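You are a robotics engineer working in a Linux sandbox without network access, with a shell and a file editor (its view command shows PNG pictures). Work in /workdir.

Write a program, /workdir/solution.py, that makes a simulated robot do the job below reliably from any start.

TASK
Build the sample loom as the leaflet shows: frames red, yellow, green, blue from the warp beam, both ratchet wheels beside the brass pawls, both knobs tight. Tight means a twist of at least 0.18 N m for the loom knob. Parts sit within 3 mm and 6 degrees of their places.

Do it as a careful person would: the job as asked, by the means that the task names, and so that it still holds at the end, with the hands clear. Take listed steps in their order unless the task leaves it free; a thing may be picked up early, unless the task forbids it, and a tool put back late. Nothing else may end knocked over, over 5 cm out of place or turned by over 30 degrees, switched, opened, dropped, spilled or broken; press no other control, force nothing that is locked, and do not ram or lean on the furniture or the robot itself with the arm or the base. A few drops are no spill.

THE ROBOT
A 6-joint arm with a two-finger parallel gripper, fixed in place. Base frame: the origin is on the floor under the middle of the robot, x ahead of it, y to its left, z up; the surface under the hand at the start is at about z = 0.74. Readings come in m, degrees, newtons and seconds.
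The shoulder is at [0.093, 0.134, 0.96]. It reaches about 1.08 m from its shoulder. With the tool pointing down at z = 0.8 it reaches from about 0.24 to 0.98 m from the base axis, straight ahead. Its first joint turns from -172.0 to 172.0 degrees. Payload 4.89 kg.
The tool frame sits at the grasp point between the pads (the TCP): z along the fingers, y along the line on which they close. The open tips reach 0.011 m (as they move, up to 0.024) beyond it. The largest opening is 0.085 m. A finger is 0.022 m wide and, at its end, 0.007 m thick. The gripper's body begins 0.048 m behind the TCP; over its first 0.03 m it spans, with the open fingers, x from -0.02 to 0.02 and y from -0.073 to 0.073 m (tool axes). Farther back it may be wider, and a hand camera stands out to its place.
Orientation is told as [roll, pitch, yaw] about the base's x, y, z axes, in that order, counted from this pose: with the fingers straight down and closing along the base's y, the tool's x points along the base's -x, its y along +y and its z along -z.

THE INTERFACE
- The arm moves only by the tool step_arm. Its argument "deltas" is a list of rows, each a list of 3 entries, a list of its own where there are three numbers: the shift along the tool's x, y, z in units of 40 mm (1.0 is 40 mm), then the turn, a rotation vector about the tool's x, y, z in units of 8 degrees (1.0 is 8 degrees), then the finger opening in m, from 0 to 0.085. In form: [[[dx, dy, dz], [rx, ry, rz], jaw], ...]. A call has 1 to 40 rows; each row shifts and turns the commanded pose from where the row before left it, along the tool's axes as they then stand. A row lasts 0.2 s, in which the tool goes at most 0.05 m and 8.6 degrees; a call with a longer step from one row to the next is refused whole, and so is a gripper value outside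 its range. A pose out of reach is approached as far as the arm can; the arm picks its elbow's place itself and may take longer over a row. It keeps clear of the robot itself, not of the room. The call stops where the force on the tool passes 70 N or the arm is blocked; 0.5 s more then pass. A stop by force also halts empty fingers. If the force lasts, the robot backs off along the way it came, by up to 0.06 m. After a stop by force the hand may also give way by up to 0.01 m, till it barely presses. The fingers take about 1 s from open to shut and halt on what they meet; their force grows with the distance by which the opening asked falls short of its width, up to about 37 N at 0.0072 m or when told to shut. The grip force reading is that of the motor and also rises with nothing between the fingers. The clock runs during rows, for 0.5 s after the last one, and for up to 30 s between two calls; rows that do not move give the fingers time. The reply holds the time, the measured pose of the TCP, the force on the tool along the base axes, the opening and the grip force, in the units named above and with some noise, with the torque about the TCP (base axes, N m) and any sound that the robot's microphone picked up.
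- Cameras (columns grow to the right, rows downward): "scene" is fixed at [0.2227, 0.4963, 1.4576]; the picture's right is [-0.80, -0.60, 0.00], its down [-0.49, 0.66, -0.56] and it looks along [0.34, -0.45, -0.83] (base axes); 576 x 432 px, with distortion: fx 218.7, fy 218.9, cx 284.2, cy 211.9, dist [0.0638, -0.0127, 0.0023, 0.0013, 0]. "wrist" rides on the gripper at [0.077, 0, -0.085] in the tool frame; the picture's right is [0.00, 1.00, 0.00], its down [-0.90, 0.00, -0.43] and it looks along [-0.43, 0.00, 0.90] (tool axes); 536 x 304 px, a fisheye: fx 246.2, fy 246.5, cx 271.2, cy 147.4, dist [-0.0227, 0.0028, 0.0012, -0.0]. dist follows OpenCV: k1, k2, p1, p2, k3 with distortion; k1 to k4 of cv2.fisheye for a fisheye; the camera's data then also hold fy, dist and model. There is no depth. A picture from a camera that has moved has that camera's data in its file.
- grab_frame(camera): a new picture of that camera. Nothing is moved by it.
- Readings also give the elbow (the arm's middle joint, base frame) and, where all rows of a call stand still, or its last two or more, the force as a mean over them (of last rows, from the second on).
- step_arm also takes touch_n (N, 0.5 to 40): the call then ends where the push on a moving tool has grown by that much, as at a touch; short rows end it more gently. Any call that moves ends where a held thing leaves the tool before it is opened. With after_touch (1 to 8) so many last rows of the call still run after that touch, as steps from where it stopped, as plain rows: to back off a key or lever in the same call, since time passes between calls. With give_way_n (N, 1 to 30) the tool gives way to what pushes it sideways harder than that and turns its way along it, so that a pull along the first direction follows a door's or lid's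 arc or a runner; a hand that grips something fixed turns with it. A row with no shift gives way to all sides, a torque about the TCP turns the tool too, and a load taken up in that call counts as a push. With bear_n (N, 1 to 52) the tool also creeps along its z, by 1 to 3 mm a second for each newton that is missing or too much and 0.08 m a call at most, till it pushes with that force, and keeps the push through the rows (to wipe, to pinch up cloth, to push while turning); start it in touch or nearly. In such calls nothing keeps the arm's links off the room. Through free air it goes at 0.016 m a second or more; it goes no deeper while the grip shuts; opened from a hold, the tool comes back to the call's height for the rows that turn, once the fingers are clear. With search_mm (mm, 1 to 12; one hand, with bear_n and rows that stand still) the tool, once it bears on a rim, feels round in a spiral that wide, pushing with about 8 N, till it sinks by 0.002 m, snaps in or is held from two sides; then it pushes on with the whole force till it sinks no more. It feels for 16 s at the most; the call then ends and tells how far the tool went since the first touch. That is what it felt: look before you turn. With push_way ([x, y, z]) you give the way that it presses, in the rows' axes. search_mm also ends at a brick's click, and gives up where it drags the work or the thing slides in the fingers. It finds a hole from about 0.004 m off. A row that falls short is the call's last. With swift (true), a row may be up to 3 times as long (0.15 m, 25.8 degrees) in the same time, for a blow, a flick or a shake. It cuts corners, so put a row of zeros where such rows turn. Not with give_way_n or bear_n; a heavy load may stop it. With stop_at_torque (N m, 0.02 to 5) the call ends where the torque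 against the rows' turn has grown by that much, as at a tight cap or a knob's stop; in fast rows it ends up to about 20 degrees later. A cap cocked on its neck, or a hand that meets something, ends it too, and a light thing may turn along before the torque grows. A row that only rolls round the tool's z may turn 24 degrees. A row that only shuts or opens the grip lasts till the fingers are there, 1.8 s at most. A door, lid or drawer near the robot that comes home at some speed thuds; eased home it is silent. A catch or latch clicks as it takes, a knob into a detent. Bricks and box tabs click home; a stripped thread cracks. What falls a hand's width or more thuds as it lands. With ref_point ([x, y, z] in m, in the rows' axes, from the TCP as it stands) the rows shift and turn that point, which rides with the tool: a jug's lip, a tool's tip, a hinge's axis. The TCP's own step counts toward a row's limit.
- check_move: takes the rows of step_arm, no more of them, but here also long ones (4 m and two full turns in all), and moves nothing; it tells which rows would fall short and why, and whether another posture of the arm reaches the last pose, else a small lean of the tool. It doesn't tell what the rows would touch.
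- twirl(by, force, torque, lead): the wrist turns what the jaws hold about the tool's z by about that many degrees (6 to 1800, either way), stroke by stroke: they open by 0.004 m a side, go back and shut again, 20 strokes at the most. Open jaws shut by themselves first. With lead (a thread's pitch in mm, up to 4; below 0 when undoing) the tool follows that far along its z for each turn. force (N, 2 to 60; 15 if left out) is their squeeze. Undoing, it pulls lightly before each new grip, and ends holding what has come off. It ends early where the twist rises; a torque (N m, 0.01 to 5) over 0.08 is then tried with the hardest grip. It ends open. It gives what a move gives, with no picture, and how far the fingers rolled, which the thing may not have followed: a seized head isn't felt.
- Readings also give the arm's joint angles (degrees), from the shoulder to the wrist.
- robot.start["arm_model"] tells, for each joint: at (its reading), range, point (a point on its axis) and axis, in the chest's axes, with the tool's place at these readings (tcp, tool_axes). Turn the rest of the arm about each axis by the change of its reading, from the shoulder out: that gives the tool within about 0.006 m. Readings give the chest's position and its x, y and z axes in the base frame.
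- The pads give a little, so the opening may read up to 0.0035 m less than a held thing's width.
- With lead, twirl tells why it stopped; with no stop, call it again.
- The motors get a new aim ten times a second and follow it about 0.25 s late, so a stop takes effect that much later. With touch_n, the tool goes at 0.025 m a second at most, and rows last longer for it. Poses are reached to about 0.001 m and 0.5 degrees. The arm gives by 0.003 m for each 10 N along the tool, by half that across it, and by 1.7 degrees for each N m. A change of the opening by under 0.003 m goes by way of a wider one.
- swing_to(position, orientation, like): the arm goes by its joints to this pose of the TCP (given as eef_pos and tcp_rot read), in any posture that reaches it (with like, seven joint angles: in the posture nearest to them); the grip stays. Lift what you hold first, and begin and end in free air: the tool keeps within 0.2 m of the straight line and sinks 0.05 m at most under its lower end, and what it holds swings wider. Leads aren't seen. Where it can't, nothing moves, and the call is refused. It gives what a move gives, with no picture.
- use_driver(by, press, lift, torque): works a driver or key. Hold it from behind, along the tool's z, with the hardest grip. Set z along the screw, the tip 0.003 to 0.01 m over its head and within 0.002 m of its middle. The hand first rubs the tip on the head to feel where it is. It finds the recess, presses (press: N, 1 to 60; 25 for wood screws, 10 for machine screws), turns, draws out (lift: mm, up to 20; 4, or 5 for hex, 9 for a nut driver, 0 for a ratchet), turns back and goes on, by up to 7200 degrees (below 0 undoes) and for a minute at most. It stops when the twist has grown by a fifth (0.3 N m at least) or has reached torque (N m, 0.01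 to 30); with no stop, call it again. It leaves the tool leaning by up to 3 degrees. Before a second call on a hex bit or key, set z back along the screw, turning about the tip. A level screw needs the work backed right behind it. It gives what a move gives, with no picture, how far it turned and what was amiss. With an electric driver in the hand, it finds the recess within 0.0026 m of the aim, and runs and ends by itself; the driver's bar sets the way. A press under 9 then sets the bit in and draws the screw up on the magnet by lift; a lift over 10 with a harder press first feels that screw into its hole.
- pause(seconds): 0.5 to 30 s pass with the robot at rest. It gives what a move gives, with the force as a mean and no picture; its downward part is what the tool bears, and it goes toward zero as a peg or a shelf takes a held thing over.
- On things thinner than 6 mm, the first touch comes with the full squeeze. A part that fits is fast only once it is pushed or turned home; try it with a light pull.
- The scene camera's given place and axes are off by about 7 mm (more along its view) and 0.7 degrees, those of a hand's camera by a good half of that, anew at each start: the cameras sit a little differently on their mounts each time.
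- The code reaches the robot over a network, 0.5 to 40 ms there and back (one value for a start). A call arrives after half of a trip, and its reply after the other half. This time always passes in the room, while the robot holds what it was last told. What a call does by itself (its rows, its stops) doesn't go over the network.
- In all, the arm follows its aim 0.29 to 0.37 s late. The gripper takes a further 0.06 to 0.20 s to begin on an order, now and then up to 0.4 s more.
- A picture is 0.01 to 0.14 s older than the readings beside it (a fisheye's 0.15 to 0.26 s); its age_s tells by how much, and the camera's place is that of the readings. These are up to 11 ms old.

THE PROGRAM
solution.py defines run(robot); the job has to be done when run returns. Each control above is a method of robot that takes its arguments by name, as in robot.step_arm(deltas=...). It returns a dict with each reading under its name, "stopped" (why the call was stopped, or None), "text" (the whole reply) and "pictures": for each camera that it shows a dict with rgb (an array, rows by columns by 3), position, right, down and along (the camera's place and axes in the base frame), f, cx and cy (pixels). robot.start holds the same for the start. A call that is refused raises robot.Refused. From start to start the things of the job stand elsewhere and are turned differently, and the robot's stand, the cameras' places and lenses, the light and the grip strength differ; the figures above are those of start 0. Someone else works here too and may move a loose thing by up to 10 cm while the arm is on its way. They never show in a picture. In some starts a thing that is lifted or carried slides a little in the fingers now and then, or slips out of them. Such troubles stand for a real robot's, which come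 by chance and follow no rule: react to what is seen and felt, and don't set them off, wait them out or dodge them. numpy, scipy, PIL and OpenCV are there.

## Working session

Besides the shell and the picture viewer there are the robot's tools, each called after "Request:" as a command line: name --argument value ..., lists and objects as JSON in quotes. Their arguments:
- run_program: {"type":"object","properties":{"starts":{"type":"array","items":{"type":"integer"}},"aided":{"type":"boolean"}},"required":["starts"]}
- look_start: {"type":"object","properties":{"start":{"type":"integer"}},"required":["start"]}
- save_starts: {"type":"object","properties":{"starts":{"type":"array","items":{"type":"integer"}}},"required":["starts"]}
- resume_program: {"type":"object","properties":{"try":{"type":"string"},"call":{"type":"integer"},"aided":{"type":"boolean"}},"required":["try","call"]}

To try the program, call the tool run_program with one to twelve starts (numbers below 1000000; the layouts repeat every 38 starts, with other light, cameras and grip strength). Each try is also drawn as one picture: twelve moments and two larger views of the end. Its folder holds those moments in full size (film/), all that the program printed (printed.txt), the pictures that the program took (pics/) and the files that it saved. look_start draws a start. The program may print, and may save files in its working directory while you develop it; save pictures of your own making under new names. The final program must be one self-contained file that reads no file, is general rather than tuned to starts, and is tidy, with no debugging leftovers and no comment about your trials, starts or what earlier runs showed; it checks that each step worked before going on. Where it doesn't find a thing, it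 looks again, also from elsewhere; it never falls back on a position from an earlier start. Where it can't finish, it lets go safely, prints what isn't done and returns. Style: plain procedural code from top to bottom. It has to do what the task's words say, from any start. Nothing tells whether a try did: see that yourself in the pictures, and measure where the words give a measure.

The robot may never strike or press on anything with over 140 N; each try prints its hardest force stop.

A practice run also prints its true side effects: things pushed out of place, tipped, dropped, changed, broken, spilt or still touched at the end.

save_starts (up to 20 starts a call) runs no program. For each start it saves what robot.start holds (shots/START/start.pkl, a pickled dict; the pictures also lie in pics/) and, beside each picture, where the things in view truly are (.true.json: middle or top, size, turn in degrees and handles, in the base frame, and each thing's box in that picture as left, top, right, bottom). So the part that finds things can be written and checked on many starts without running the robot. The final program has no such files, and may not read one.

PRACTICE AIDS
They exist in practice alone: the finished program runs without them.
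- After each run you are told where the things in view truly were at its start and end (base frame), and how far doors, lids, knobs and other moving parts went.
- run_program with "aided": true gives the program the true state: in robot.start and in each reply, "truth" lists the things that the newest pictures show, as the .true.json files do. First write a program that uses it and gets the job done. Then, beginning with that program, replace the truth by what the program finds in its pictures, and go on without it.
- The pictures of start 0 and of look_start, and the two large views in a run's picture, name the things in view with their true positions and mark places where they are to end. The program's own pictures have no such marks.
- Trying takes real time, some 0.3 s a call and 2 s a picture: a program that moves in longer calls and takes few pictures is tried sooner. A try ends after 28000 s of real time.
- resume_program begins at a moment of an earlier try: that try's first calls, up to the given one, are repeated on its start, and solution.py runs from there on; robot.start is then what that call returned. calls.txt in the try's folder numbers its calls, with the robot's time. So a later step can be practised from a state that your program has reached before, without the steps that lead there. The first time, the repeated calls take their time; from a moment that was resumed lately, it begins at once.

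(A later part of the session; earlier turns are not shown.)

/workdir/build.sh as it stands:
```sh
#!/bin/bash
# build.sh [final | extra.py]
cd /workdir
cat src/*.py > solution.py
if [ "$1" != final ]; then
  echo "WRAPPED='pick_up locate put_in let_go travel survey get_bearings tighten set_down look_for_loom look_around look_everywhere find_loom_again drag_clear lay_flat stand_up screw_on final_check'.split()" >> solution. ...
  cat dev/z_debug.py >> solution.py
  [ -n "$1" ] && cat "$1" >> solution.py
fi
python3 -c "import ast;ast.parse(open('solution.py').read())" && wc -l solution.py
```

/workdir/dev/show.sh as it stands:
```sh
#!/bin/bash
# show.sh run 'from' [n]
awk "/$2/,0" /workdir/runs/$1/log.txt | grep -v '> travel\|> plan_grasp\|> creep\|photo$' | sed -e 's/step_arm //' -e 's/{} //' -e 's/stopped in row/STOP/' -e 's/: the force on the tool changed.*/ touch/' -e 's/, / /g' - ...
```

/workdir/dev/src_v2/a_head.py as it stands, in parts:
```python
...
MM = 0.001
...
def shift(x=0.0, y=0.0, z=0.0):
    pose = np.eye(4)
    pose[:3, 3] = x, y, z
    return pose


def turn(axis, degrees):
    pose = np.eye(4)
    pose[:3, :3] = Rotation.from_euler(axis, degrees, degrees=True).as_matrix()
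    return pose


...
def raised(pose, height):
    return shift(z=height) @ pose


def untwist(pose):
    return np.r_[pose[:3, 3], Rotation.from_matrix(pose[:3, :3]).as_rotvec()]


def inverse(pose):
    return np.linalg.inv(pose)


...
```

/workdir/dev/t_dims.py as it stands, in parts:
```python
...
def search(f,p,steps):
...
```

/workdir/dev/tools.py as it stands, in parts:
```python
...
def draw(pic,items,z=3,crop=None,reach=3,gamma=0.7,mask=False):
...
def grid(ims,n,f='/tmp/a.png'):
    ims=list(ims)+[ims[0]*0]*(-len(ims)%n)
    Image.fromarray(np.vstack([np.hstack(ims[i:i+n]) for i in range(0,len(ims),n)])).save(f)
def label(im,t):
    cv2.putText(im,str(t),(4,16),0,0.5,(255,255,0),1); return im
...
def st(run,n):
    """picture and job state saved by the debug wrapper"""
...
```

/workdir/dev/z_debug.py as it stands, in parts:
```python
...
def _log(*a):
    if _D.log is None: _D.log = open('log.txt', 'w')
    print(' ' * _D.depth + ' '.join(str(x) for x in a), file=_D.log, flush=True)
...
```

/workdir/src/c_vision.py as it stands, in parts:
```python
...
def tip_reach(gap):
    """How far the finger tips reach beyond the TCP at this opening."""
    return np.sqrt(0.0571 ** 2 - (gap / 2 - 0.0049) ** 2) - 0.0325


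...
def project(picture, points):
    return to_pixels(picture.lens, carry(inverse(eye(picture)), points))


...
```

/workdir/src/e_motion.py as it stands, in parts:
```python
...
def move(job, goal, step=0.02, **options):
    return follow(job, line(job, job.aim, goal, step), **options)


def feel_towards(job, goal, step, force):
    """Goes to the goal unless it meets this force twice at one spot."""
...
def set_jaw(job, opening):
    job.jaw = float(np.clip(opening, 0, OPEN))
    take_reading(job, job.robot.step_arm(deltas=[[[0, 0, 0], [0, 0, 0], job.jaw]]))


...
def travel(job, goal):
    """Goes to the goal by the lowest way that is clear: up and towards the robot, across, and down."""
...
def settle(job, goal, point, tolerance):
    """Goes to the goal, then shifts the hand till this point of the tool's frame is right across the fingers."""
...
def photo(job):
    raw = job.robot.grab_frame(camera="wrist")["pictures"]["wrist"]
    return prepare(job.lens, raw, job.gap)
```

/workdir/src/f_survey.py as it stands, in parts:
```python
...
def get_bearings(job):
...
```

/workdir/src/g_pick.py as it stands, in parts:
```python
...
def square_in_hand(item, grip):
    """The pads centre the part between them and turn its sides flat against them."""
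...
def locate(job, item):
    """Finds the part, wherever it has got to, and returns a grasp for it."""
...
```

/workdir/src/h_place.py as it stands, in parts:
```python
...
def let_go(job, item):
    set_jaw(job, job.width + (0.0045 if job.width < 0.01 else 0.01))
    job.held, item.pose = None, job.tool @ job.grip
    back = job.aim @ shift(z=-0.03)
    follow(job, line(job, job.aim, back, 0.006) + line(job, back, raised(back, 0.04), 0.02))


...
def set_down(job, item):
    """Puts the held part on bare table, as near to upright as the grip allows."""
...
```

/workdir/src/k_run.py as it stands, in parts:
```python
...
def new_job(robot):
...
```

View /tmp/a.png

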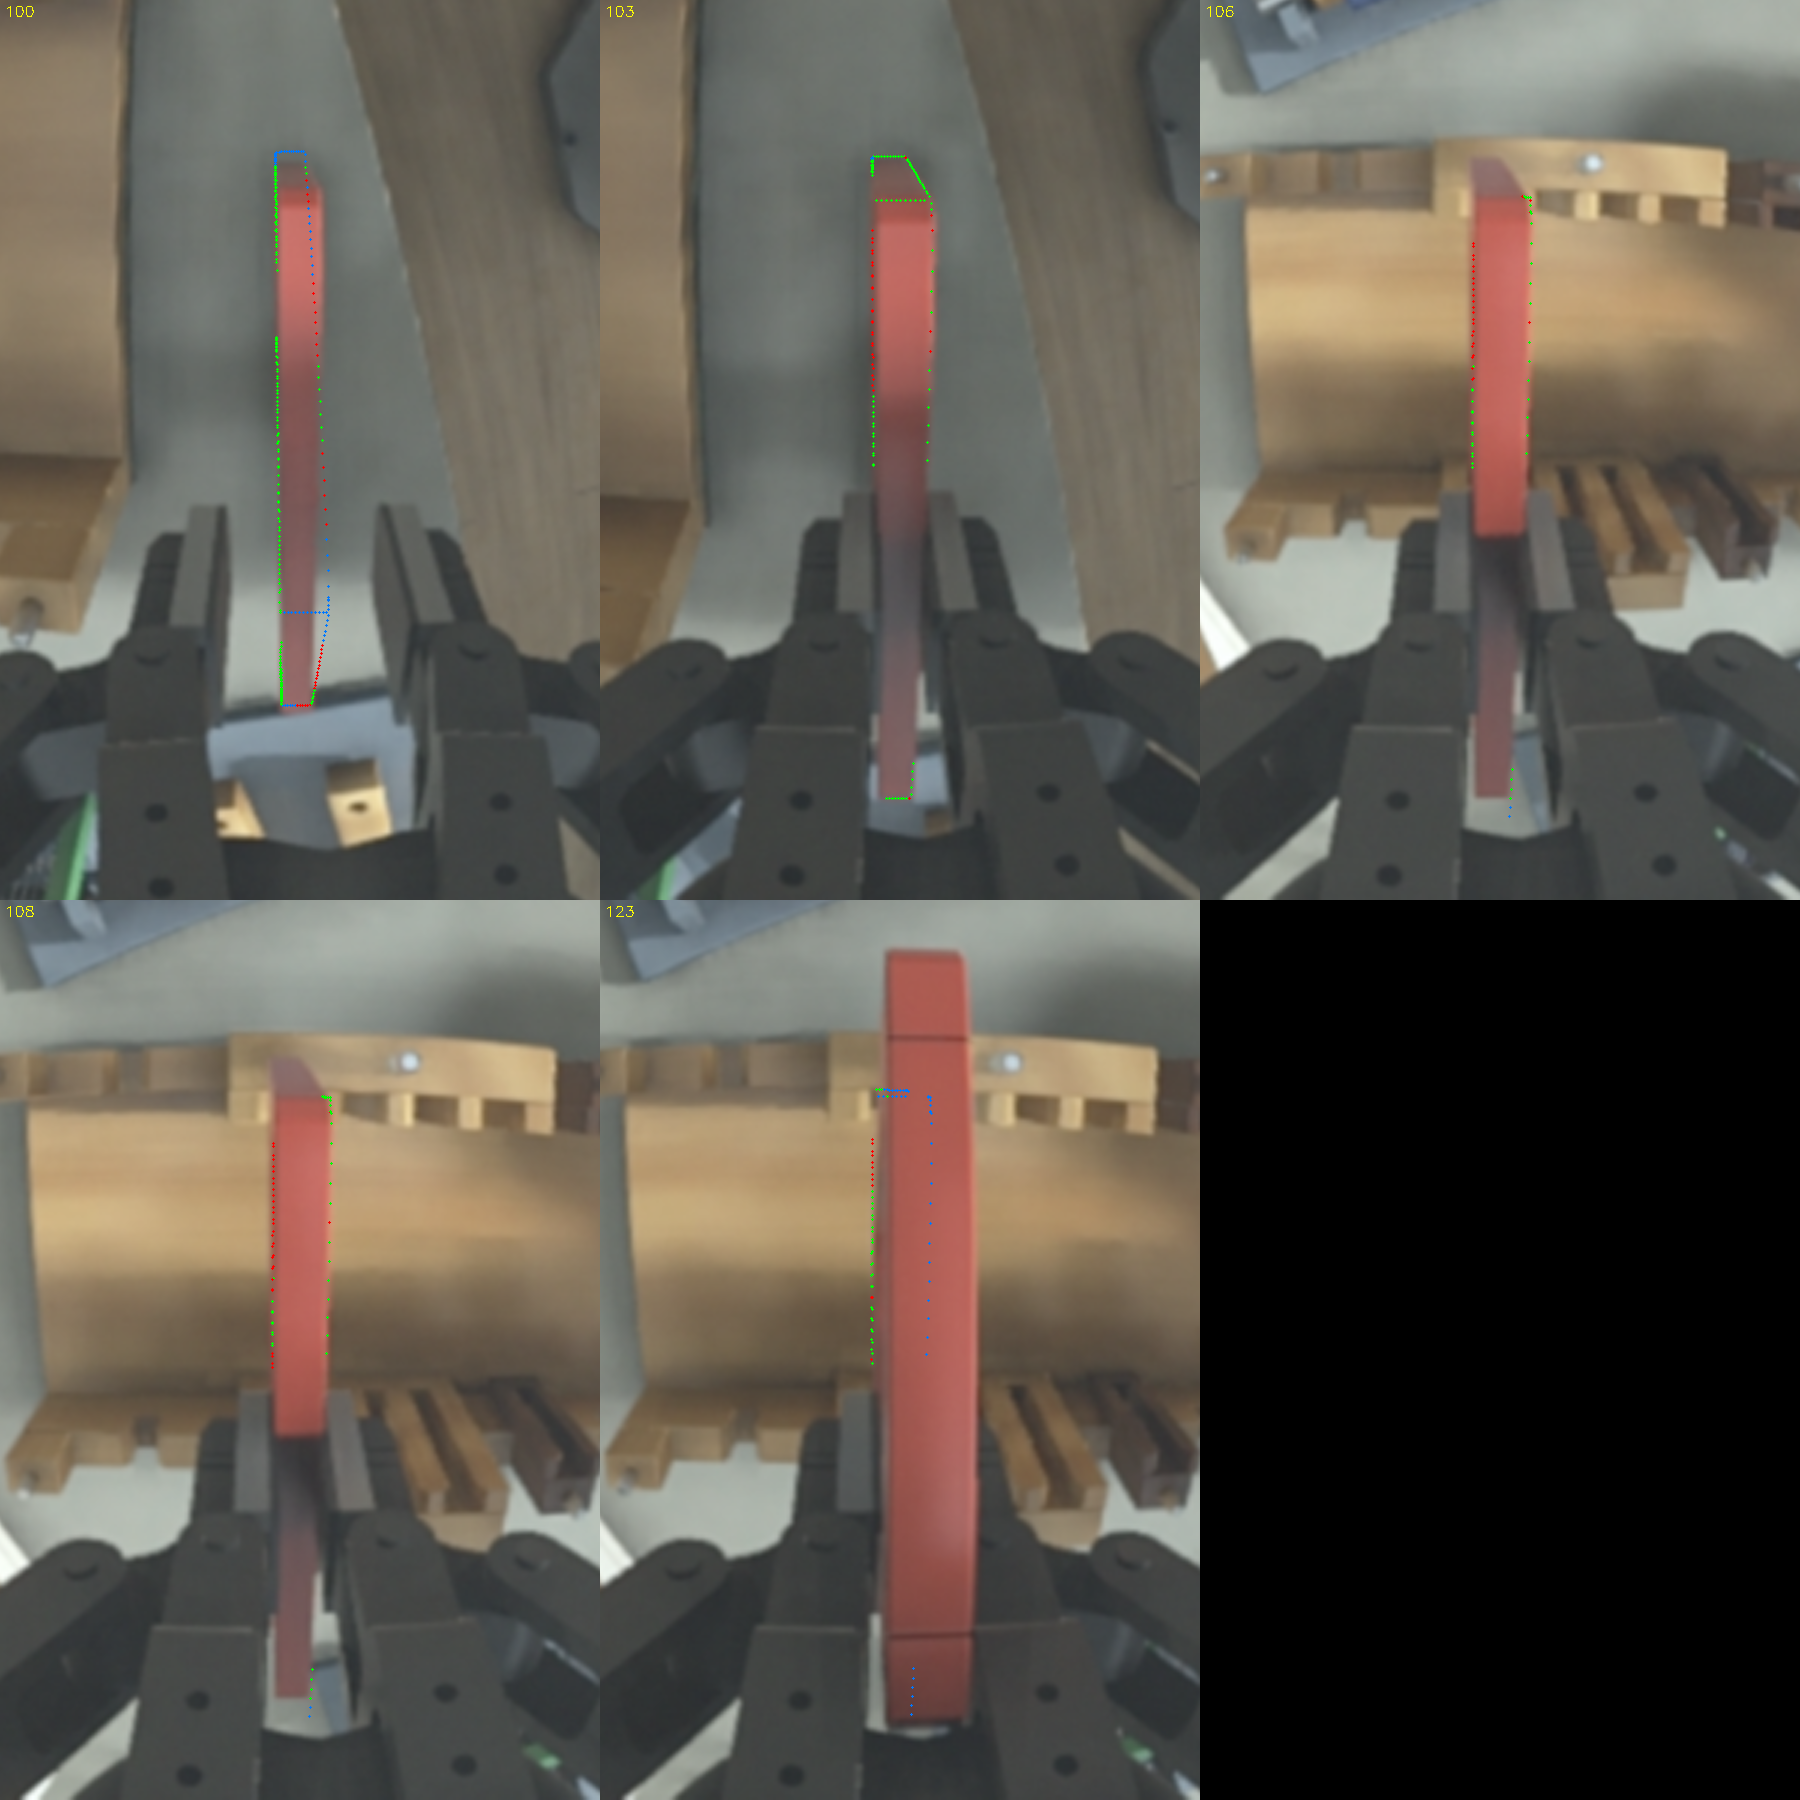

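```bash
cd /workdir && cat > dev/t_lost.py <<'E'
exec(open('/workdir/dev/tools.py').read())
import re,os
def lost(runs):
    """(run, name, photo numbers of each look_around / survey after a drop)"""
    for run in runs:
        L=open(f'/workdir/runs/{run}/log.txt').read().split('\n'); name=None; cur=None
        for l in L:
            m=re.match(r'=== drop (.*) \d+',l)
            if m: name=m.group(1); first=True
            m=re.match(r'\s*> (look_around|look_everywhere) (.*)',l)
            if m: cur=[]; kind=m.group(1); nm=m.group(2); depth=len(l)-len(l.lstrip()); continue
            if cur is not None:
                if len(l)-len(l.lstrip())<=depth:
                    yield run,nm,kind,cur; cur=None
                else:
                    m=re.search(r'#(\d+) photo',l)
                    if m: cur.append(int(m.group(1)))
if __name__=='__main__':
    seen=set(); ims=[]
    for run,name,kind,ns in lost(sorted(os.path.basename(r) for r in glob.glob(f'/workdir/runs/{sys.argv[1]}'))):
        if (run,name) in seen or not ns: continue
        seen.add((run,name))
        pic,job=st(run,ns[-1]); t=[t for t in pic.truth if t['name']==name]
        failed='FAILED '+name in open(f'/workdir/runs/{run}/log.txt').read()
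        print(run,name,ns,'FAILED' if failed else '',[(x['centre'],x['yaw'],x['tilt']) for x in t], 'tool',pic.tool[:3,3])
        if failed and t:
            c=project(pic,[t[0]['centre']])[0]*2; im=draw(pic,[],2); x=int(np.clip(c[0]-200,0,im.shape[1]-400)); y=int(np.clip(c[1]-150,0,im.shape[0]-300))
            ims.append(label(np.ascontiguousarray(im[y:y+300,x:x+400]),f'{run[9:]} {name[:6]} {ns[-1]}'))
    grid(ims,4)
E
python3 dev/t_lost.py '018*'
```

```text
018_start1 red heddle frame [38, 40]  [([0.587, -0.245, 0.749], 45.0, 86)] tool [ 0.66 -0.31  0.97]
018_start1 yellow heddle frame [131, 133]  [([0.905, -0.199, 0.793], -135.0, 0)] tool [ 0.92 -0.14  0.97]
018_start1 green heddle frame [189, 191]  [([0.782, -0.325, 0.793], -134.0, 0)] tool [ 0.81 -0.27  0.97]
018_start1 blue heddle frame [231, 233] FAILED [([0.76, -0.307, 0.771], 123.0, 88)] tool [ 0.76 -0.27  0.97]
018_start1 reed [428, 430]  [([0.747, -0.328, 0.769], 78.0, 99)] tool [ 0.75 -0.32  0.97]
018_start10 red heddle frame [38, 40]  [([0.787, -0.271, 0.793], -141.0, 0)] tool [ 0.76 -0.25  0.97]
018_start10 yellow heddle frame [79, 81]  [([0.89, -0.189, 0.793], -141.0, 0)] tool [ 0.9  -0.13  0.97]
018_start10 green heddle frame [118, 120]  [([0.753, -0.299, 0.793], -141.0, 0)] tool [ 0.77 -0.24  0.97]
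018_start10 blue heddle frame [157, 159] FAILED [([0.714, -0.306, 0.772], 31.0, 102)] tool [ 0.71 -0.27  0.97]
018_start10 reed [401, 403]  [([0.819, -0.241, 0.785], -141.0, 0)] tool [ 0.84 -0.18  0.97]
018_start12 red heddle frame [40, 42] FAILED [([0.742, -0.41, 0.744], -23.0, 90)] tool [ 0.69 -0.29  0.97]
018_start12 yellow heddle frame [104, 106] FAILED [([0.683, -0.074, 0.771], -47.0, 90)] tool [ 0.79 -0.16  0.97]
018_start12 green heddle frame [325, 327] FAILED [([0.621, -0.192, 0.76], -132.0, 65)] tool [ 0.56 -0.19  0.97]
018_start12 blue heddle frame [443, 445] FAILED [([0.632, -0.299, 0.755], 41.0, 93)] tool [ 0.66 -0.27  0.97]
018_start12 reed [548, 550]  [([0.784, -0.199, 0.785], -135.0, 0)] tool [ 0.8  -0.14  0.97]
018_start13 red heddle frame [37, 39]  [([0.749, -0.085, 0.793], -134.0, 0)] tool [ 0.75 -0.02  0.97]
018_start13 yellow heddle frame [80, 82]  [([0.84, 0.011, 0.793], -134.0, 0)] tool [0.84 0.07 0.97]
018_start13 green heddle frame [125, 127, 129, 131, 133, 135, 137] FAILED [([0.549, -0.229, 0.775], -104.0, 90)] tool [ 0.55 -0.44  1.08]
018_start13 blue heddle frame [225, 227] FAILED [([0.726, -0.088, 0.777], 7.0, 91)] tool [ 0.73 -0.04  0.97]
018_start13 reed [453, 455] FAILED [([0.779, -0.052, 0.785], -133.0, 0)] tool [0.78 0.01 0.97]
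018_start2 red heddle frame [38, 40]  [([0.832, -0.174, 0.793], -136.0, 0)] tool [ 0.83 -0.12  0.97]
018_start2 yellow heddle frame [150, 152]  [([0.923, -0.079, 0.793], -136.0, 0)] tool [ 0.91 -0.04  0.97]
018_start2 green heddle frame [192, 194]  [([0.801, -0.201, 0.793], -136.0, 6)] tool [ 0.81 -0.15  0.97]
018_start2 blue heddle frame [234, 236]  [([0.894, -0.111, 0.793], -136.0, 0)] tool [ 0.9  -0.05  0.97]
018_start2 reed [274, 276] FAILED [([0.65, -0.126, 0.769], -137.0, 33)] tool [ 0.62 -0.08  0.97]
018_start54 red heddle frame [40, 42]  [([0.572, -0.54, 0.749], 42.0, 93)] tool [ 0.61 -0.52  0.97]
018_start54 yellow heddle frame [146, 148] FAILED [([0.697, -0.449, 0.799], 42.0, 153)] tool [ 0.72 -0.39  0.97]
018_start54 green heddle frame [436, 438]  [([0.432, -0.373, 0.744], -45.0, 90)] tool [ 0.49 -0.41  0.97]
018_start54 blue heddle frame [513, 515] FAILED [([0.679, -0.358, 0.799], -131.0, 40)] tool [ 0.66 -0.35  0.97]
018_start54 reed [757, 759] FAILED [] tool [ 0.52 -0.44  0.97]
018_start6 red heddle frame [38, 40]  [([0.73, -0.212, 0.793], -135.0, 0)] tool [ 0.75 -0.15  0.97]
018_start6 yellow heddle frame [77, 79]  [([0.822, -0.117, 0.793], -135.0, 0)] tool [ 0.83 -0.06  0.97]
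018_start6 green heddle frame [119, 121]  [([0.699, -0.244, 0.793], -135.0, 0)] tool [ 0.72 -0.18  0.97]
018_start6 blue heddle frame [159, 161]  [([0.792, -0.151, 0.793], -135.0, 0)] tool [ 0.8  -0.09  0.97]
018_start6 reed [201, 203]  [([0.617, -0.251, 0.76], -155.0, 85)] tool [ 0.61 -0.21  0.97]
018_start8 red heddle frame [39, 41]  [([0.782, -0.286, 0.813], -140.0, 0)] tool [ 0.75 -0.28  0.97]
018_start8 yellow heddle frame [82, 84]  [([0.756, -0.291, 0.81], -139.0, 26)] tool [ 0.74 -0.27  0.97]
018_start8 green heddle frame [162, 164, 166, 168, 170, 172, 174]  [([0.759, -0.307, 0.793], -141.0, 0)] tool [ 0.45 -0.54  1.08]
018_start8 blue heddle frame [233, 235] FAILED [([0.785, -0.287, 0.777], 56.0, 90)] tool [ 0.79 -0.24  0.97]
018_start8 reed [470, 472] FAILED [([0.721, -0.334, 0.773], -94.0, 62)] tool [ 0.72 -0.32  0.97]
```

View /tmp/a.png

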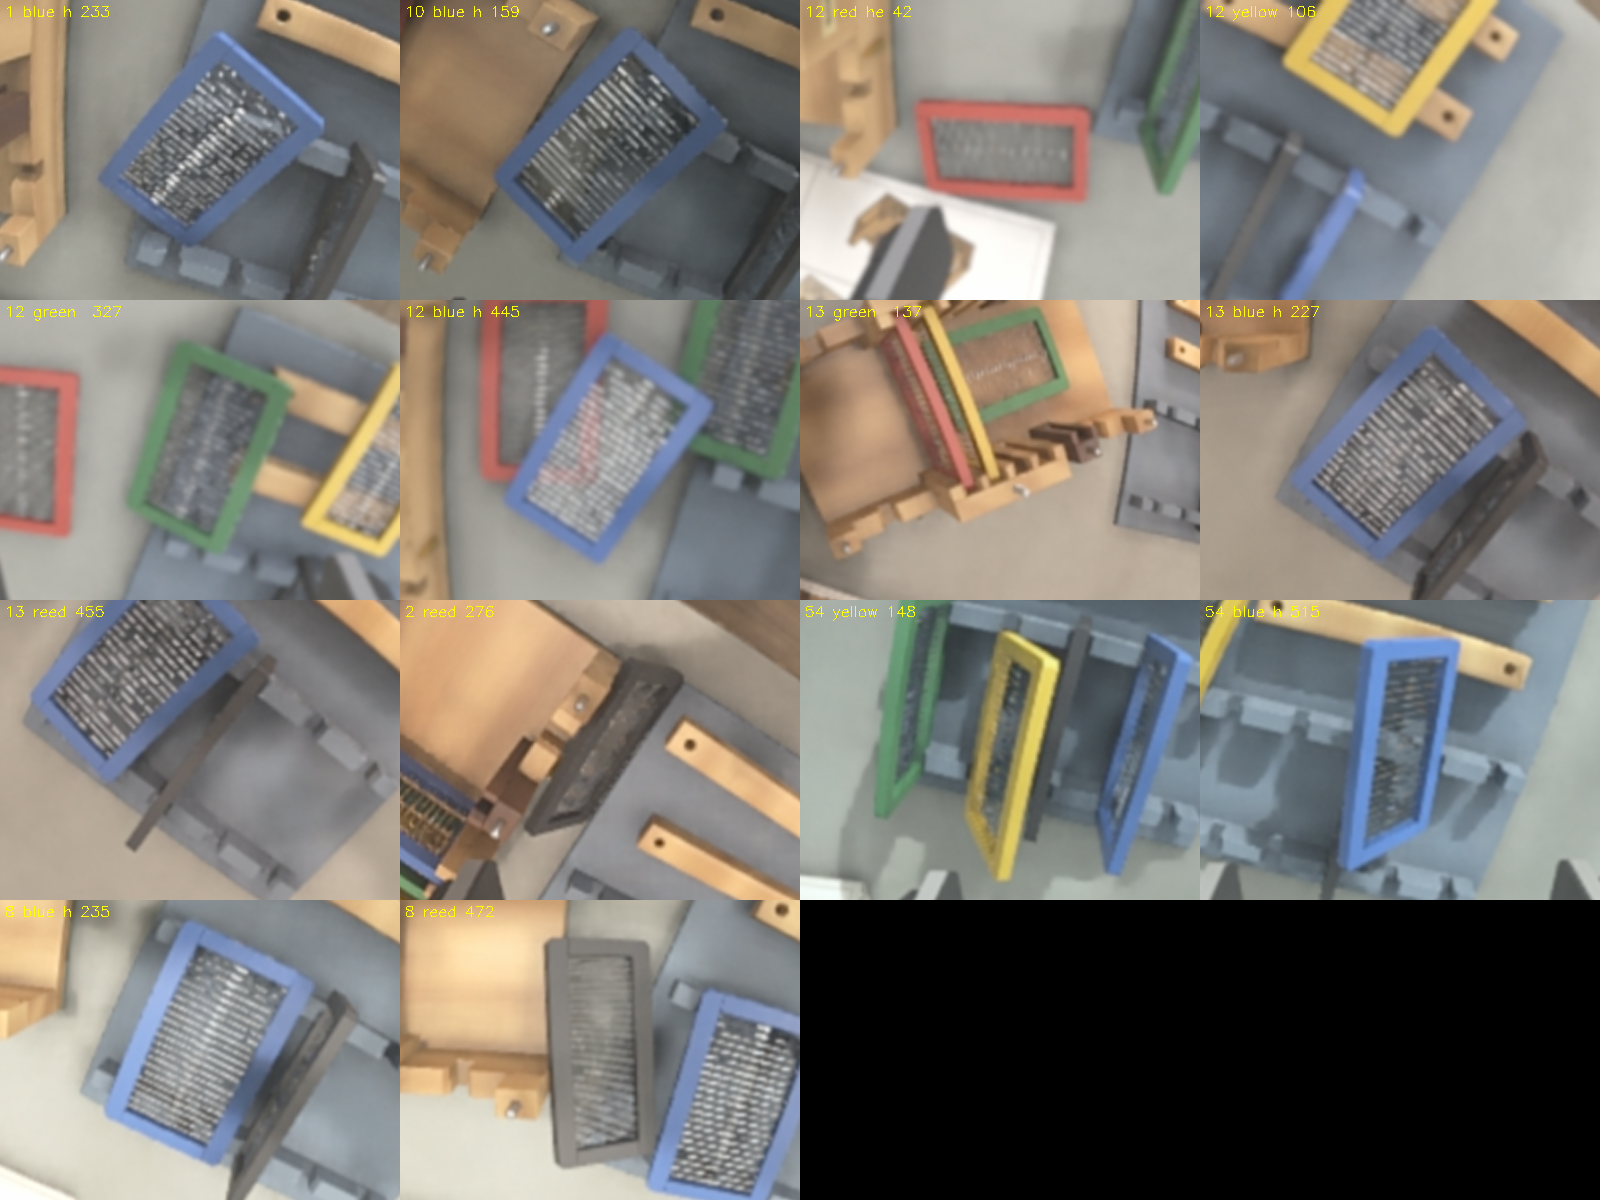

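```bash
cd /workdir && cp -r src dev/src_v3 && cat > dev/x6.py <<'E'
def dev_run(robot):
    """frames gripped at known odd angles and depths, photographed in the hand"""
    job=new_job(robot); get_bearings(job); rng=np.random.default_rng(int(abs(job.loom[0,3])*1e6))
    for item in job.parts[2:7]:
        for k in range(3):
            try:
                grasp=locate(job,item); home=item.pose
                tip=rng.choice([-18,-12,-8,-4,0,4,8,12,18]); slide=rng.choice([0,0,3,5,8])*MM
                pads=shift(z=tip_reach(0.008)-0.008)
                tool=grasp.tool@pads@turn('y',tip)@shift(z=-slide)@inverse(pads)
                nominal=square_in_hand(item,inverse(grasp.tool)@home)
                job.jaw=grasp.opening
                travel(job,tool@shift(z=-0.05)); settle(job,tool@shift(z=-0.032),(0,0,.02),1.2*MM); feel_towards(job,tool,0.003,3.5); set_jaw(job,0)
                job.grip,job.width=square_in_hand(item,inverse(job.tool)@home),grasp.width; job.held=item; at=job.aim
                move(job,raised(job.aim,0.035),0.006)
                travel(job,raised(job.loom@item.place@turn('z',0 if (job.loom@item.place)[:3,0]@home[:3,0]>0 else 180)@inverse(job.grip),item.drop+0.02))
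                p=photo(job); _log('SAMPLE',p.n,item.name,tip,slide,'|',*untwist(nominal),'|',*untwist(job.grip))
                travel(job,raised(at,0.04)); settle(job,raised(at,0.03),(0,0,.08),0.6*MM); feel_towards(job,at,0.003,5); let_go(job,item)
            except Setback as e:
                _log('setback',e)
                if job.held: set_down(job,item)
                break
E
./build.sh dev/x6.py
```

```text
1532 solution.py
```

Request:
run_program --starts '[1,2,6,12,17,13]' --aided true

```text
start 1: the program ran to its end; ended at 465 s after 211 calls; force stops 0; side effects: none; picture: runs/019_start1/film.png
truly, at the start (base frame, m): loom frame middle [0.591, -0.416, 0.808], turned -32.0 degrees; red heddle frame middle [0.813, -0.294, 0.793], turned -135.0 degrees; yellow heddle frame middle [0.906, -0.2, 0.793], turned -135.0 degrees; green heddle frame middle [0.782, -0.325, 0.793], turned -135.0 degrees; blue heddle frame middle [0.875, -0.231, 0.793], turned -135.0 degrees; reed middle [0.844, -0.263, 0.785], turned -135.0 degrees; warp beam middle [0.429, -0.615, 0.773], turned -135.0 degrees; take-up roller middle [0.379, -0.665, 0.773], turned -135.0 degrees; cross beam middle [0.759, -0.178, 0.758], turned -45.0 degrees; cross beam middle [0.716, -0.136, 0.758], turned -45.0 degrees; reed rail middle [0.285, -0.463, 0.748], turned 129.0 degrees; castle board middle [0.209, -0.829, 0.746], turned 16.0 degrees; loom knob middle [0.301, -0.525, 0.758], turned -99.0 degrees; loom knob middle [0.156, -0.652, 0.758], turned -20.0 degrees; beam board middle [0.329, -0.654, 0.76], turned -135.0 degrees
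truly, at the end (base frame, m): loom frame middle [0.591, -0.416, 0.808], turned -32.0 degrees; red heddle frame middle [0.813, -0.293, 0.793], turned -135.0 degrees; yellow heddle frame middle [0.572, -0.397, 0.867], turned 148.0 degrees; green heddle frame middle [0.781, -0.324, 0.793], turned -134.0 degrees; blue heddle frame middle [0.862, -0.219, 0.793], turned -135.0 degrees; reed middle [0.844, -0.263, 0.785], turned -135.0 degrees; warp beam middle [0.429, -0.615, 0.773], turned -135.0 degrees; take-up roller middle [0.379, -0.665, 0.773], turned -135.0 degrees; cross beam middle [0.759, -0.178, 0.758], turned -45.0 degrees; cross beam middle [0.716, -0.136, 0.758], turned -45.0 degrees; reed rail middle [0.285, -0.463, 0.748], turned 129.0 degrees; castle board middle [0.209, -0.829, 0.746], turned 16.0 degrees; loom knob middle [0.301, -0.525, 0.758], turned -99.0 degrees; loom knob middle [0.156, -0.652, 0.758], turned -20.0 degrees; shaft board middle [0.794, -0.214, 0.756], turned -135.0 degrees

start 2: the program ran to its end; ended at 548 s after 238 calls; force stops 0; side effects: none; picture: runs/019_start2/film.png
truly, at the start (base frame, m): loom frame middle [0.636, -0.27, 0.808], turned 130.0 degrees; red heddle frame middle [0.83, -0.173, 0.793], turned -136.0 degrees; yellow heddle frame middle [0.925, -0.081, 0.793], turned -136.0 degrees; green heddle frame middle [0.799, -0.203, 0.793], turned -136.0 degrees; blue heddle frame middle [0.894, -0.112, 0.793], turned -136.0 degrees; reed middle [0.862, -0.142, 0.785], turned -136.0 degrees; warp beam middle [0.499, -0.472, 0.762], turned -52.0 degrees; take-up roller middle [0.182, -0.635, 0.754], turned 46.0 degrees; cross beam middle [0.779, -0.056, 0.758], turned -46.0 degrees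; cross beam middle [0.714, -0.022, 0.758], turned 132.0 degrees; reed rail middle [0.357, -0.628, 0.757], turned -138.0 degrees; castle board middle [0.311, -0.709, 0.755], turned -162.0 degrees; loom knob middle [0.426, -0.41, 0.749], turned 111.0 degrees; loom knob middle [0.228, -0.484, 0.758], turned -55.0 degrees; shaft board middle [0.813, -0.092, 0.756], turned -136.0 degrees
truly, at the end (base frame, m): loom frame middle [0.635, -0.27, 0.808], turned 130.0 degrees; red heddle frame middle [0.793, -0.221, 0.793], turned -141.0 degrees; yellow heddle frame middle [0.901, -0.065, 0.763], turned 57.0 degrees; green heddle frame middle [0.757, -0.246, 0.793], turned -140.0 degrees; blue heddle frame middle [0.859, -0.162, 0.793], turned -140.0 degrees; reed middle [0.829, -0.187, 0.785], turned -140.0 degrees; warp beam middle [0.499, -0.472, 0.762], turned -52.0 degrees; cross beam middle [0.752, -0.096, 0.758], turned -50.0 degrees; cross beam middle [0.689, -0.057, 0.758], turned 128.0 degrees; reed rail middle [0.357, -0.628, 0.757], turned -138.0 degrees; loom knob middle [0.426, -0.41, 0.749], turned 111.0 degrees; shaft board middle [0.784, -0.134, 0.756], turned -140.0 degrees; loom leaflet middle [0.841, -0.587, 0.873], turned -139.0 degrees

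start 6: the program ran to its end; ended at 633 s after 295 calls; force stops 0; side effects: none; picture: runs/019_start6/film.png
truly, at the start (base frame, m): loom frame middle [0.458, -0.317, 0.808], turned -155.0 degrees; red heddle frame middle [0.729, -0.212, 0.793], turned -135.0 degrees; yellow heddle frame middle [0.822, -0.118, 0.793], turned -135.0 degrees; green heddle frame middle [0.698, -0.243, 0.793], turned -135.0 degrees; blue heddle frame middle [0.791, -0.149, 0.793], turned -135.0 degrees; reed middle [0.76, -0.18, 0.785], turned -135.0 degrees; warp beam middle [0.35, -0.533, 0.773], turned -134.0 degrees; take-up roller middle [0.183, -0.706, 0.766], turned -159.0 degrees; cross beam middle [0.675, -0.096, 0.758], turned -45.0 degrees; cross beam middle [0.633, -0.053, 0.758], turned -45.0 degrees; reed rail middle [0.262, -0.626, 0.757], turned -134.0 degrees; castle board middle [0.152, -0.725, 0.746], turned 48.0 degrees; loom knob middle [0.222, -0.454, 0.758], turned -23.0 degrees; loom knob middle [0.084, -0.538, 0.758], turned 32.0 degrees; beam board middle [0.251, -0.573, 0.76], turned -134.0 degrees
truly, at the end (base frame, m): loom frame middle [0.458, -0.317, 0.808], turned -155.0 degrees; red heddle frame middle [0.73, -0.212, 0.793], turned -135.0 degrees; yellow heddle frame middle [0.822, -0.117, 0.793], turned -135.0 degrees; green heddle frame middle [0.698, -0.243, 0.793], turned -136.0 degrees; blue heddle frame middle [0.791, -0.15, 0.793], turned -135.0 degrees; reed middle [0.762, -0.182, 0.785], turned -135.0 degrees; warp beam middle [0.35, -0.533, 0.773], turned -134.0 degrees; take-up roller middle [0.183, -0.706, 0.766], turned -159.0 degrees; cross beam middle [0.675, -0.096, 0.758], turned -45.0 degrees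; cross beam middle [0.633, -0.053, 0.758], turned -45.0 degrees; reed rail middle [0.262, -0.626, 0.757], turned -134.0 degrees; castle board middle [0.152, -0.725, 0.746], turned 48.0 degrees; loom knob middle [0.222, -0.454, 0.758], turned -23.0 degrees; loom knob middle [0.084, -0.538, 0.758], turned 32.0 degrees; shaft board middle [0.711, -0.131, 0.756], turned -135.0 degrees; loom leaflet middle [0.742, -0.613, 0.873], turned -138.0 degrees

start 12: the program ran to its end; ended at 455 s after 209 calls; force stops 0; side effects: loom yellow on the floor; picture: runs/019_start12/film.png
truly, at the start (base frame, m): loom frame middle [0.515, -0.454, 0.808], turned 145.0 degrees; red heddle frame middle [0.754, -0.231, 0.793], turned -135.0 degrees; yellow heddle frame middle [0.847, -0.137, 0.793], turned -135.0 degrees; green heddle frame middle [0.723, -0.262, 0.793], turned -135.0 degrees; blue heddle frame middle [0.816, -0.168, 0.793], turned -135.0 degrees; reed middle [0.785, -0.2, 0.785], turned -135.0 degrees; warp beam middle [0.391, -0.566, 0.773], turned -135.0 degrees; take-up roller middle [0.3, -0.761, 0.775], turned 29.0 degrees; cross beam middle [0.699, -0.115, 0.758], turned -45.0 degrees; cross beam middle [0.656, -0.073, 0.758], turned -45.0 degrees; reed rail middle [0.302, -0.657, 0.757], turned -135.0 degrees; castle board middle [0.254, -0.704, 0.755], turned -135.0 degrees; loom knob middle [0.252, -0.527, 0.758], turned -173.0 degrees; loom knob middle [0.161, -0.51, 0.753], turned -78.0 degrees; beam board middle [0.292, -0.604, 0.76], turned -135.0 degrees
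truly, at the end (base frame, m): loom frame middle [0.515, -0.454, 0.808], turned 145.0 degrees; red heddle frame middle [0.754, -0.231, 0.793], turned -135.0 degrees; yellow heddle frame middle [0.477, 0.054, 0.004], turned -53.0 degrees; green heddle frame middle [0.725, -0.264, 0.793], turned -135.0 degrees; blue heddle frame middle [0.817, -0.17, 0.793], turned -134.0 degrees; reed middle [0.526, -0.192, 0.744], turned 22.0 degrees; warp beam middle [0.391, -0.566, 0.773], turned -135.0 degrees; take-up roller middle [0.3, -0.761, 0.775], turned 29.0 degrees; cross beam middle [0.699, -0.115, 0.758], turned -45.0 degrees; cross beam middle [0.657, -0.073, 0.758], turned -45.0 degrees; reed rail middle [0.302, -0.657, 0.757], turned -135.0 degrees; castle board middle [0.254, -0.704, 0.755], turned -135.0 degrees; loom knob middle [0.252, -0.527, 0.758], turned -173.0 degrees; loom knob middle [0.161, -0.51, 0.753], turned -78.0 degrees; shaft board middle [0.735, -0.15, 0.756], turned -135.0 degrees

start 17: the program ran to its end; ended at 612 s after 298 calls; force stops 0; side effects: none; picture: runs/019_start17/film.png
truly, at the start (base frame, m): loom frame middle [0.546, -0.22, 0.808], turned 117.0 degrees; red heddle frame middle [0.754, -0.094, 0.793], turned -137.0 degrees; yellow heddle frame middle [0.85, -0.004, 0.793], turned -137.0 degrees; green heddle frame middle [0.722, -0.124, 0.793], turned -137.0 degrees; blue heddle frame middle [0.818, -0.034, 0.793], turned -137.0 degrees; reed middle [0.786, -0.064, 0.785], turned -137.0 degrees; warp beam middle [0.402, -0.355, 0.761], turned 41.0 degrees; take-up roller middle [0.343, -0.519, 0.773], turned -135.0 degrees; cross beam middle [0.704, 0.023, 0.758], turned -47.0 degrees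; cross beam middle [0.663, 0.067, 0.758], turned -47.0 degrees; reed rail middle [0.303, -0.561, 0.757], turned -135.0 degrees; castle board middle [0.154, -0.622, 0.752], turned 94.0 degrees; loom knob middle [0.312, -0.244, 0.749], turned -112.0 degrees; loom knob middle [0.202, -0.435, 0.758], turned 3.0 degrees; beam board middle [0.293, -0.508, 0.76], turned -135.0 degrees; loom leaflet middle [0.792, -0.482, 0.873], turned -135.0 degrees
truly, at the end (base frame, m): loom frame middle [0.546, -0.22, 0.808], turned 117.0 degrees; red heddle frame middle [0.753, -0.093, 0.793], turned -137.0 degrees; yellow heddle frame middle [0.85, -0.002, 0.793], turned -137.0 degrees; green heddle frame middle [0.723, -0.125, 0.793], turned -137.0 degrees; blue heddle frame middle [0.818, -0.033, 0.793], turned -136.0 degrees; reed middle [0.786, -0.062, 0.785], turned -137.0 degrees; warp beam middle [0.402, -0.355, 0.761], turned 41.0 degrees; take-up roller middle [0.343, -0.519, 0.773], turned -135.0 degrees; cross beam middle [0.704, 0.024, 0.758], turned -47.0 degrees; cross beam middle [0.663, 0.067, 0.758], turned -47.0 degrees; reed rail middle [0.303, -0.561, 0.757], turned -135.0 degrees; loom knob middle [0.312, -0.244, 0.749], turned -112.0 degrees; shaft board middle [0.739, -0.013, 0.756], turned -137.0 degrees; loom leaflet middle [0.792, -0.482, 0.873], turned -135.0 degrees

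start 13: the program ran to its end; ended at 608 s after 284 calls; force stops 0; side effects: none; picture: runs/019_start13/film.png
truly, at the start (base frame, m): loom frame middle [0.546, -0.271, 0.808], turned 76.0 degrees; red heddle frame middle [0.748, -0.085, 0.793], turned -134.0 degrees; yellow heddle frame middle [0.84, 0.01, 0.793], turned -134.0 degrees; green heddle frame middle [0.718, -0.116, 0.793], turned -134.0 degrees; blue heddle frame middle [0.809, -0.021, 0.793], turned -134.0 degrees; reed middle [0.779, -0.053, 0.785], turned -134.0 degrees; warp beam middle [0.4, -0.454, 0.773], turned -136.0 degrees; take-up roller middle [0.266, -0.681, 0.757], turned -152.0 degrees; cross beam middle [0.692, 0.03, 0.758], turned -44.0 degrees; cross beam middle [0.649, 0.072, 0.758], turned -44.0 degrees; reed rail middle [0.31, -0.545, 0.757], turned -136.0 degrees; castle board middle [0.188, -0.63, 0.746], turned -148.0 degrees; loom knob middle [0.244, -0.323, 0.751], turned 56.0 degrees; loom knob middle [0.262, -0.261, 0.749], turned 171.0 degrees; beam board middle [0.3, -0.492, 0.76], turned -136.0 degrees
truly, at the end (base frame, m): loom frame middle [0.546, -0.271, 0.808], turned 76.0 degrees; red heddle frame middle [0.748, -0.085, 0.793], turned -135.0 degrees; yellow heddle frame middle [0.84, 0.011, 0.793], turned -134.0 degrees; green heddle frame middle [0.718, -0.116, 0.793], turned -135.0 degrees; blue heddle frame middle [0.809, -0.021, 0.793], turned -134.0 degrees; reed middle [0.778, -0.053, 0.785], turned -134.0 degrees; warp beam middle [0.4, -0.454, 0.773], turned -136.0 degrees; take-up roller middle [0.266, -0.681, 0.757], turned -152.0 degrees; cross beam middle [0.692, 0.03, 0.758], turned -44.0 degrees; cross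 beam middle [0.649, 0.072, 0.758], turned -44.0 degrees; reed rail middle [0.31, -0.545, 0.757], turned -136.0 degrees; castle board middle [0.188, -0.63, 0.746], turned -148.0 degrees; loom knob middle [0.244, -0.323, 0.751], turned 56.0 degrees; loom knob middle [0.262, -0.261, 0.749], turned 171.0 degrees; shaft board middle [0.728, -0.004, 0.756], turned -134.0 degrees; loom leaflet middle [0.763, -0.496, 0.873], turned -148.0 degrees
```

```bash
cd /workdir && for s in 1 2 12; do echo == $s; grep -n "SAMPLE\|etback" runs/019_start$s/log.txt | cut -d'|' -f1; done; W=150 dev/show.sh 019_start2 'SAMPLE.*yellow' 60
```

```text
== 1
78:SAMPLE 35 red heddle frame 12 0.003 
114:SAMPLE 55 red heddle frame 12 0.005 
148:SAMPLE 73 red heddle frame 12 0.005 
182: !! Setback travel it slipped out of the fingers
183:setback it slipped out of the fingers
207: !! Setback travel it slipped out of the fingers
208:setback it slipped out of the fingers
233:SAMPLE 114 blue heddle frame 8 0.0 
268:SAMPLE 133 blue heddle frame -12 0.0 
302:SAMPLE 151 blue heddle frame 0 0.0 
336:SAMPLE 169 reed -8 0.003 
369:SAMPLE 186 reed 12 0.008 
404:SAMPLE 205 reed -12 0.003 
== 2
79:SAMPLE 36 red heddle frame 8 0.008 
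116:SAMPLE 57 red heddle frame 12 0.005 
150:SAMPLE 75 red heddle frame -18 0.003 
185: !! Setback travel it slipped out of the fingers
186:setback it slipped out of the fingers
231:SAMPLE 115 green heddle frame -8 0.005 
266:SAMPLE 134 green heddle frame -12 0.008 
300:SAMPLE 152 green heddle frame 4 0.0 
353:SAMPLE 178 blue heddle frame 0 0.005 
389:SAMPLE 198 blue heddle frame -12 0.0 
426:SAMPLE 219 blue heddle frame -18 0.0 
471: !! Setback locate there is no room to take it
472:setback there is no room to take it
== 12
80:SAMPLE 37 red heddle frame -18 0.003 
113:setback it slipped out of the fingers
139:SAMPLE 68 yellow heddle frame -8 0.005 
173:SAMPLE 86 yellow heddle frame 4 0.005 
176: !! Setback travel it slipped out of the fingers
177:setback it slipped out of the fingers
203:SAMPLE 100 green heddle frame -18 0.0 
238:SAMPLE 119 green heddle frame 0 0.008 
271:SAMPLE 136 green heddle frame -8 0.005 
306:SAMPLE 155 blue heddle frame -8 0.005 
340:SAMPLE 173 blue heddle frame -8 0.008 
375:SAMPLE 192 blue heddle frame 12 0.008 
408: !! Setback travel it slipped out of the fingers
409:setback it slipped out of the fingers
```

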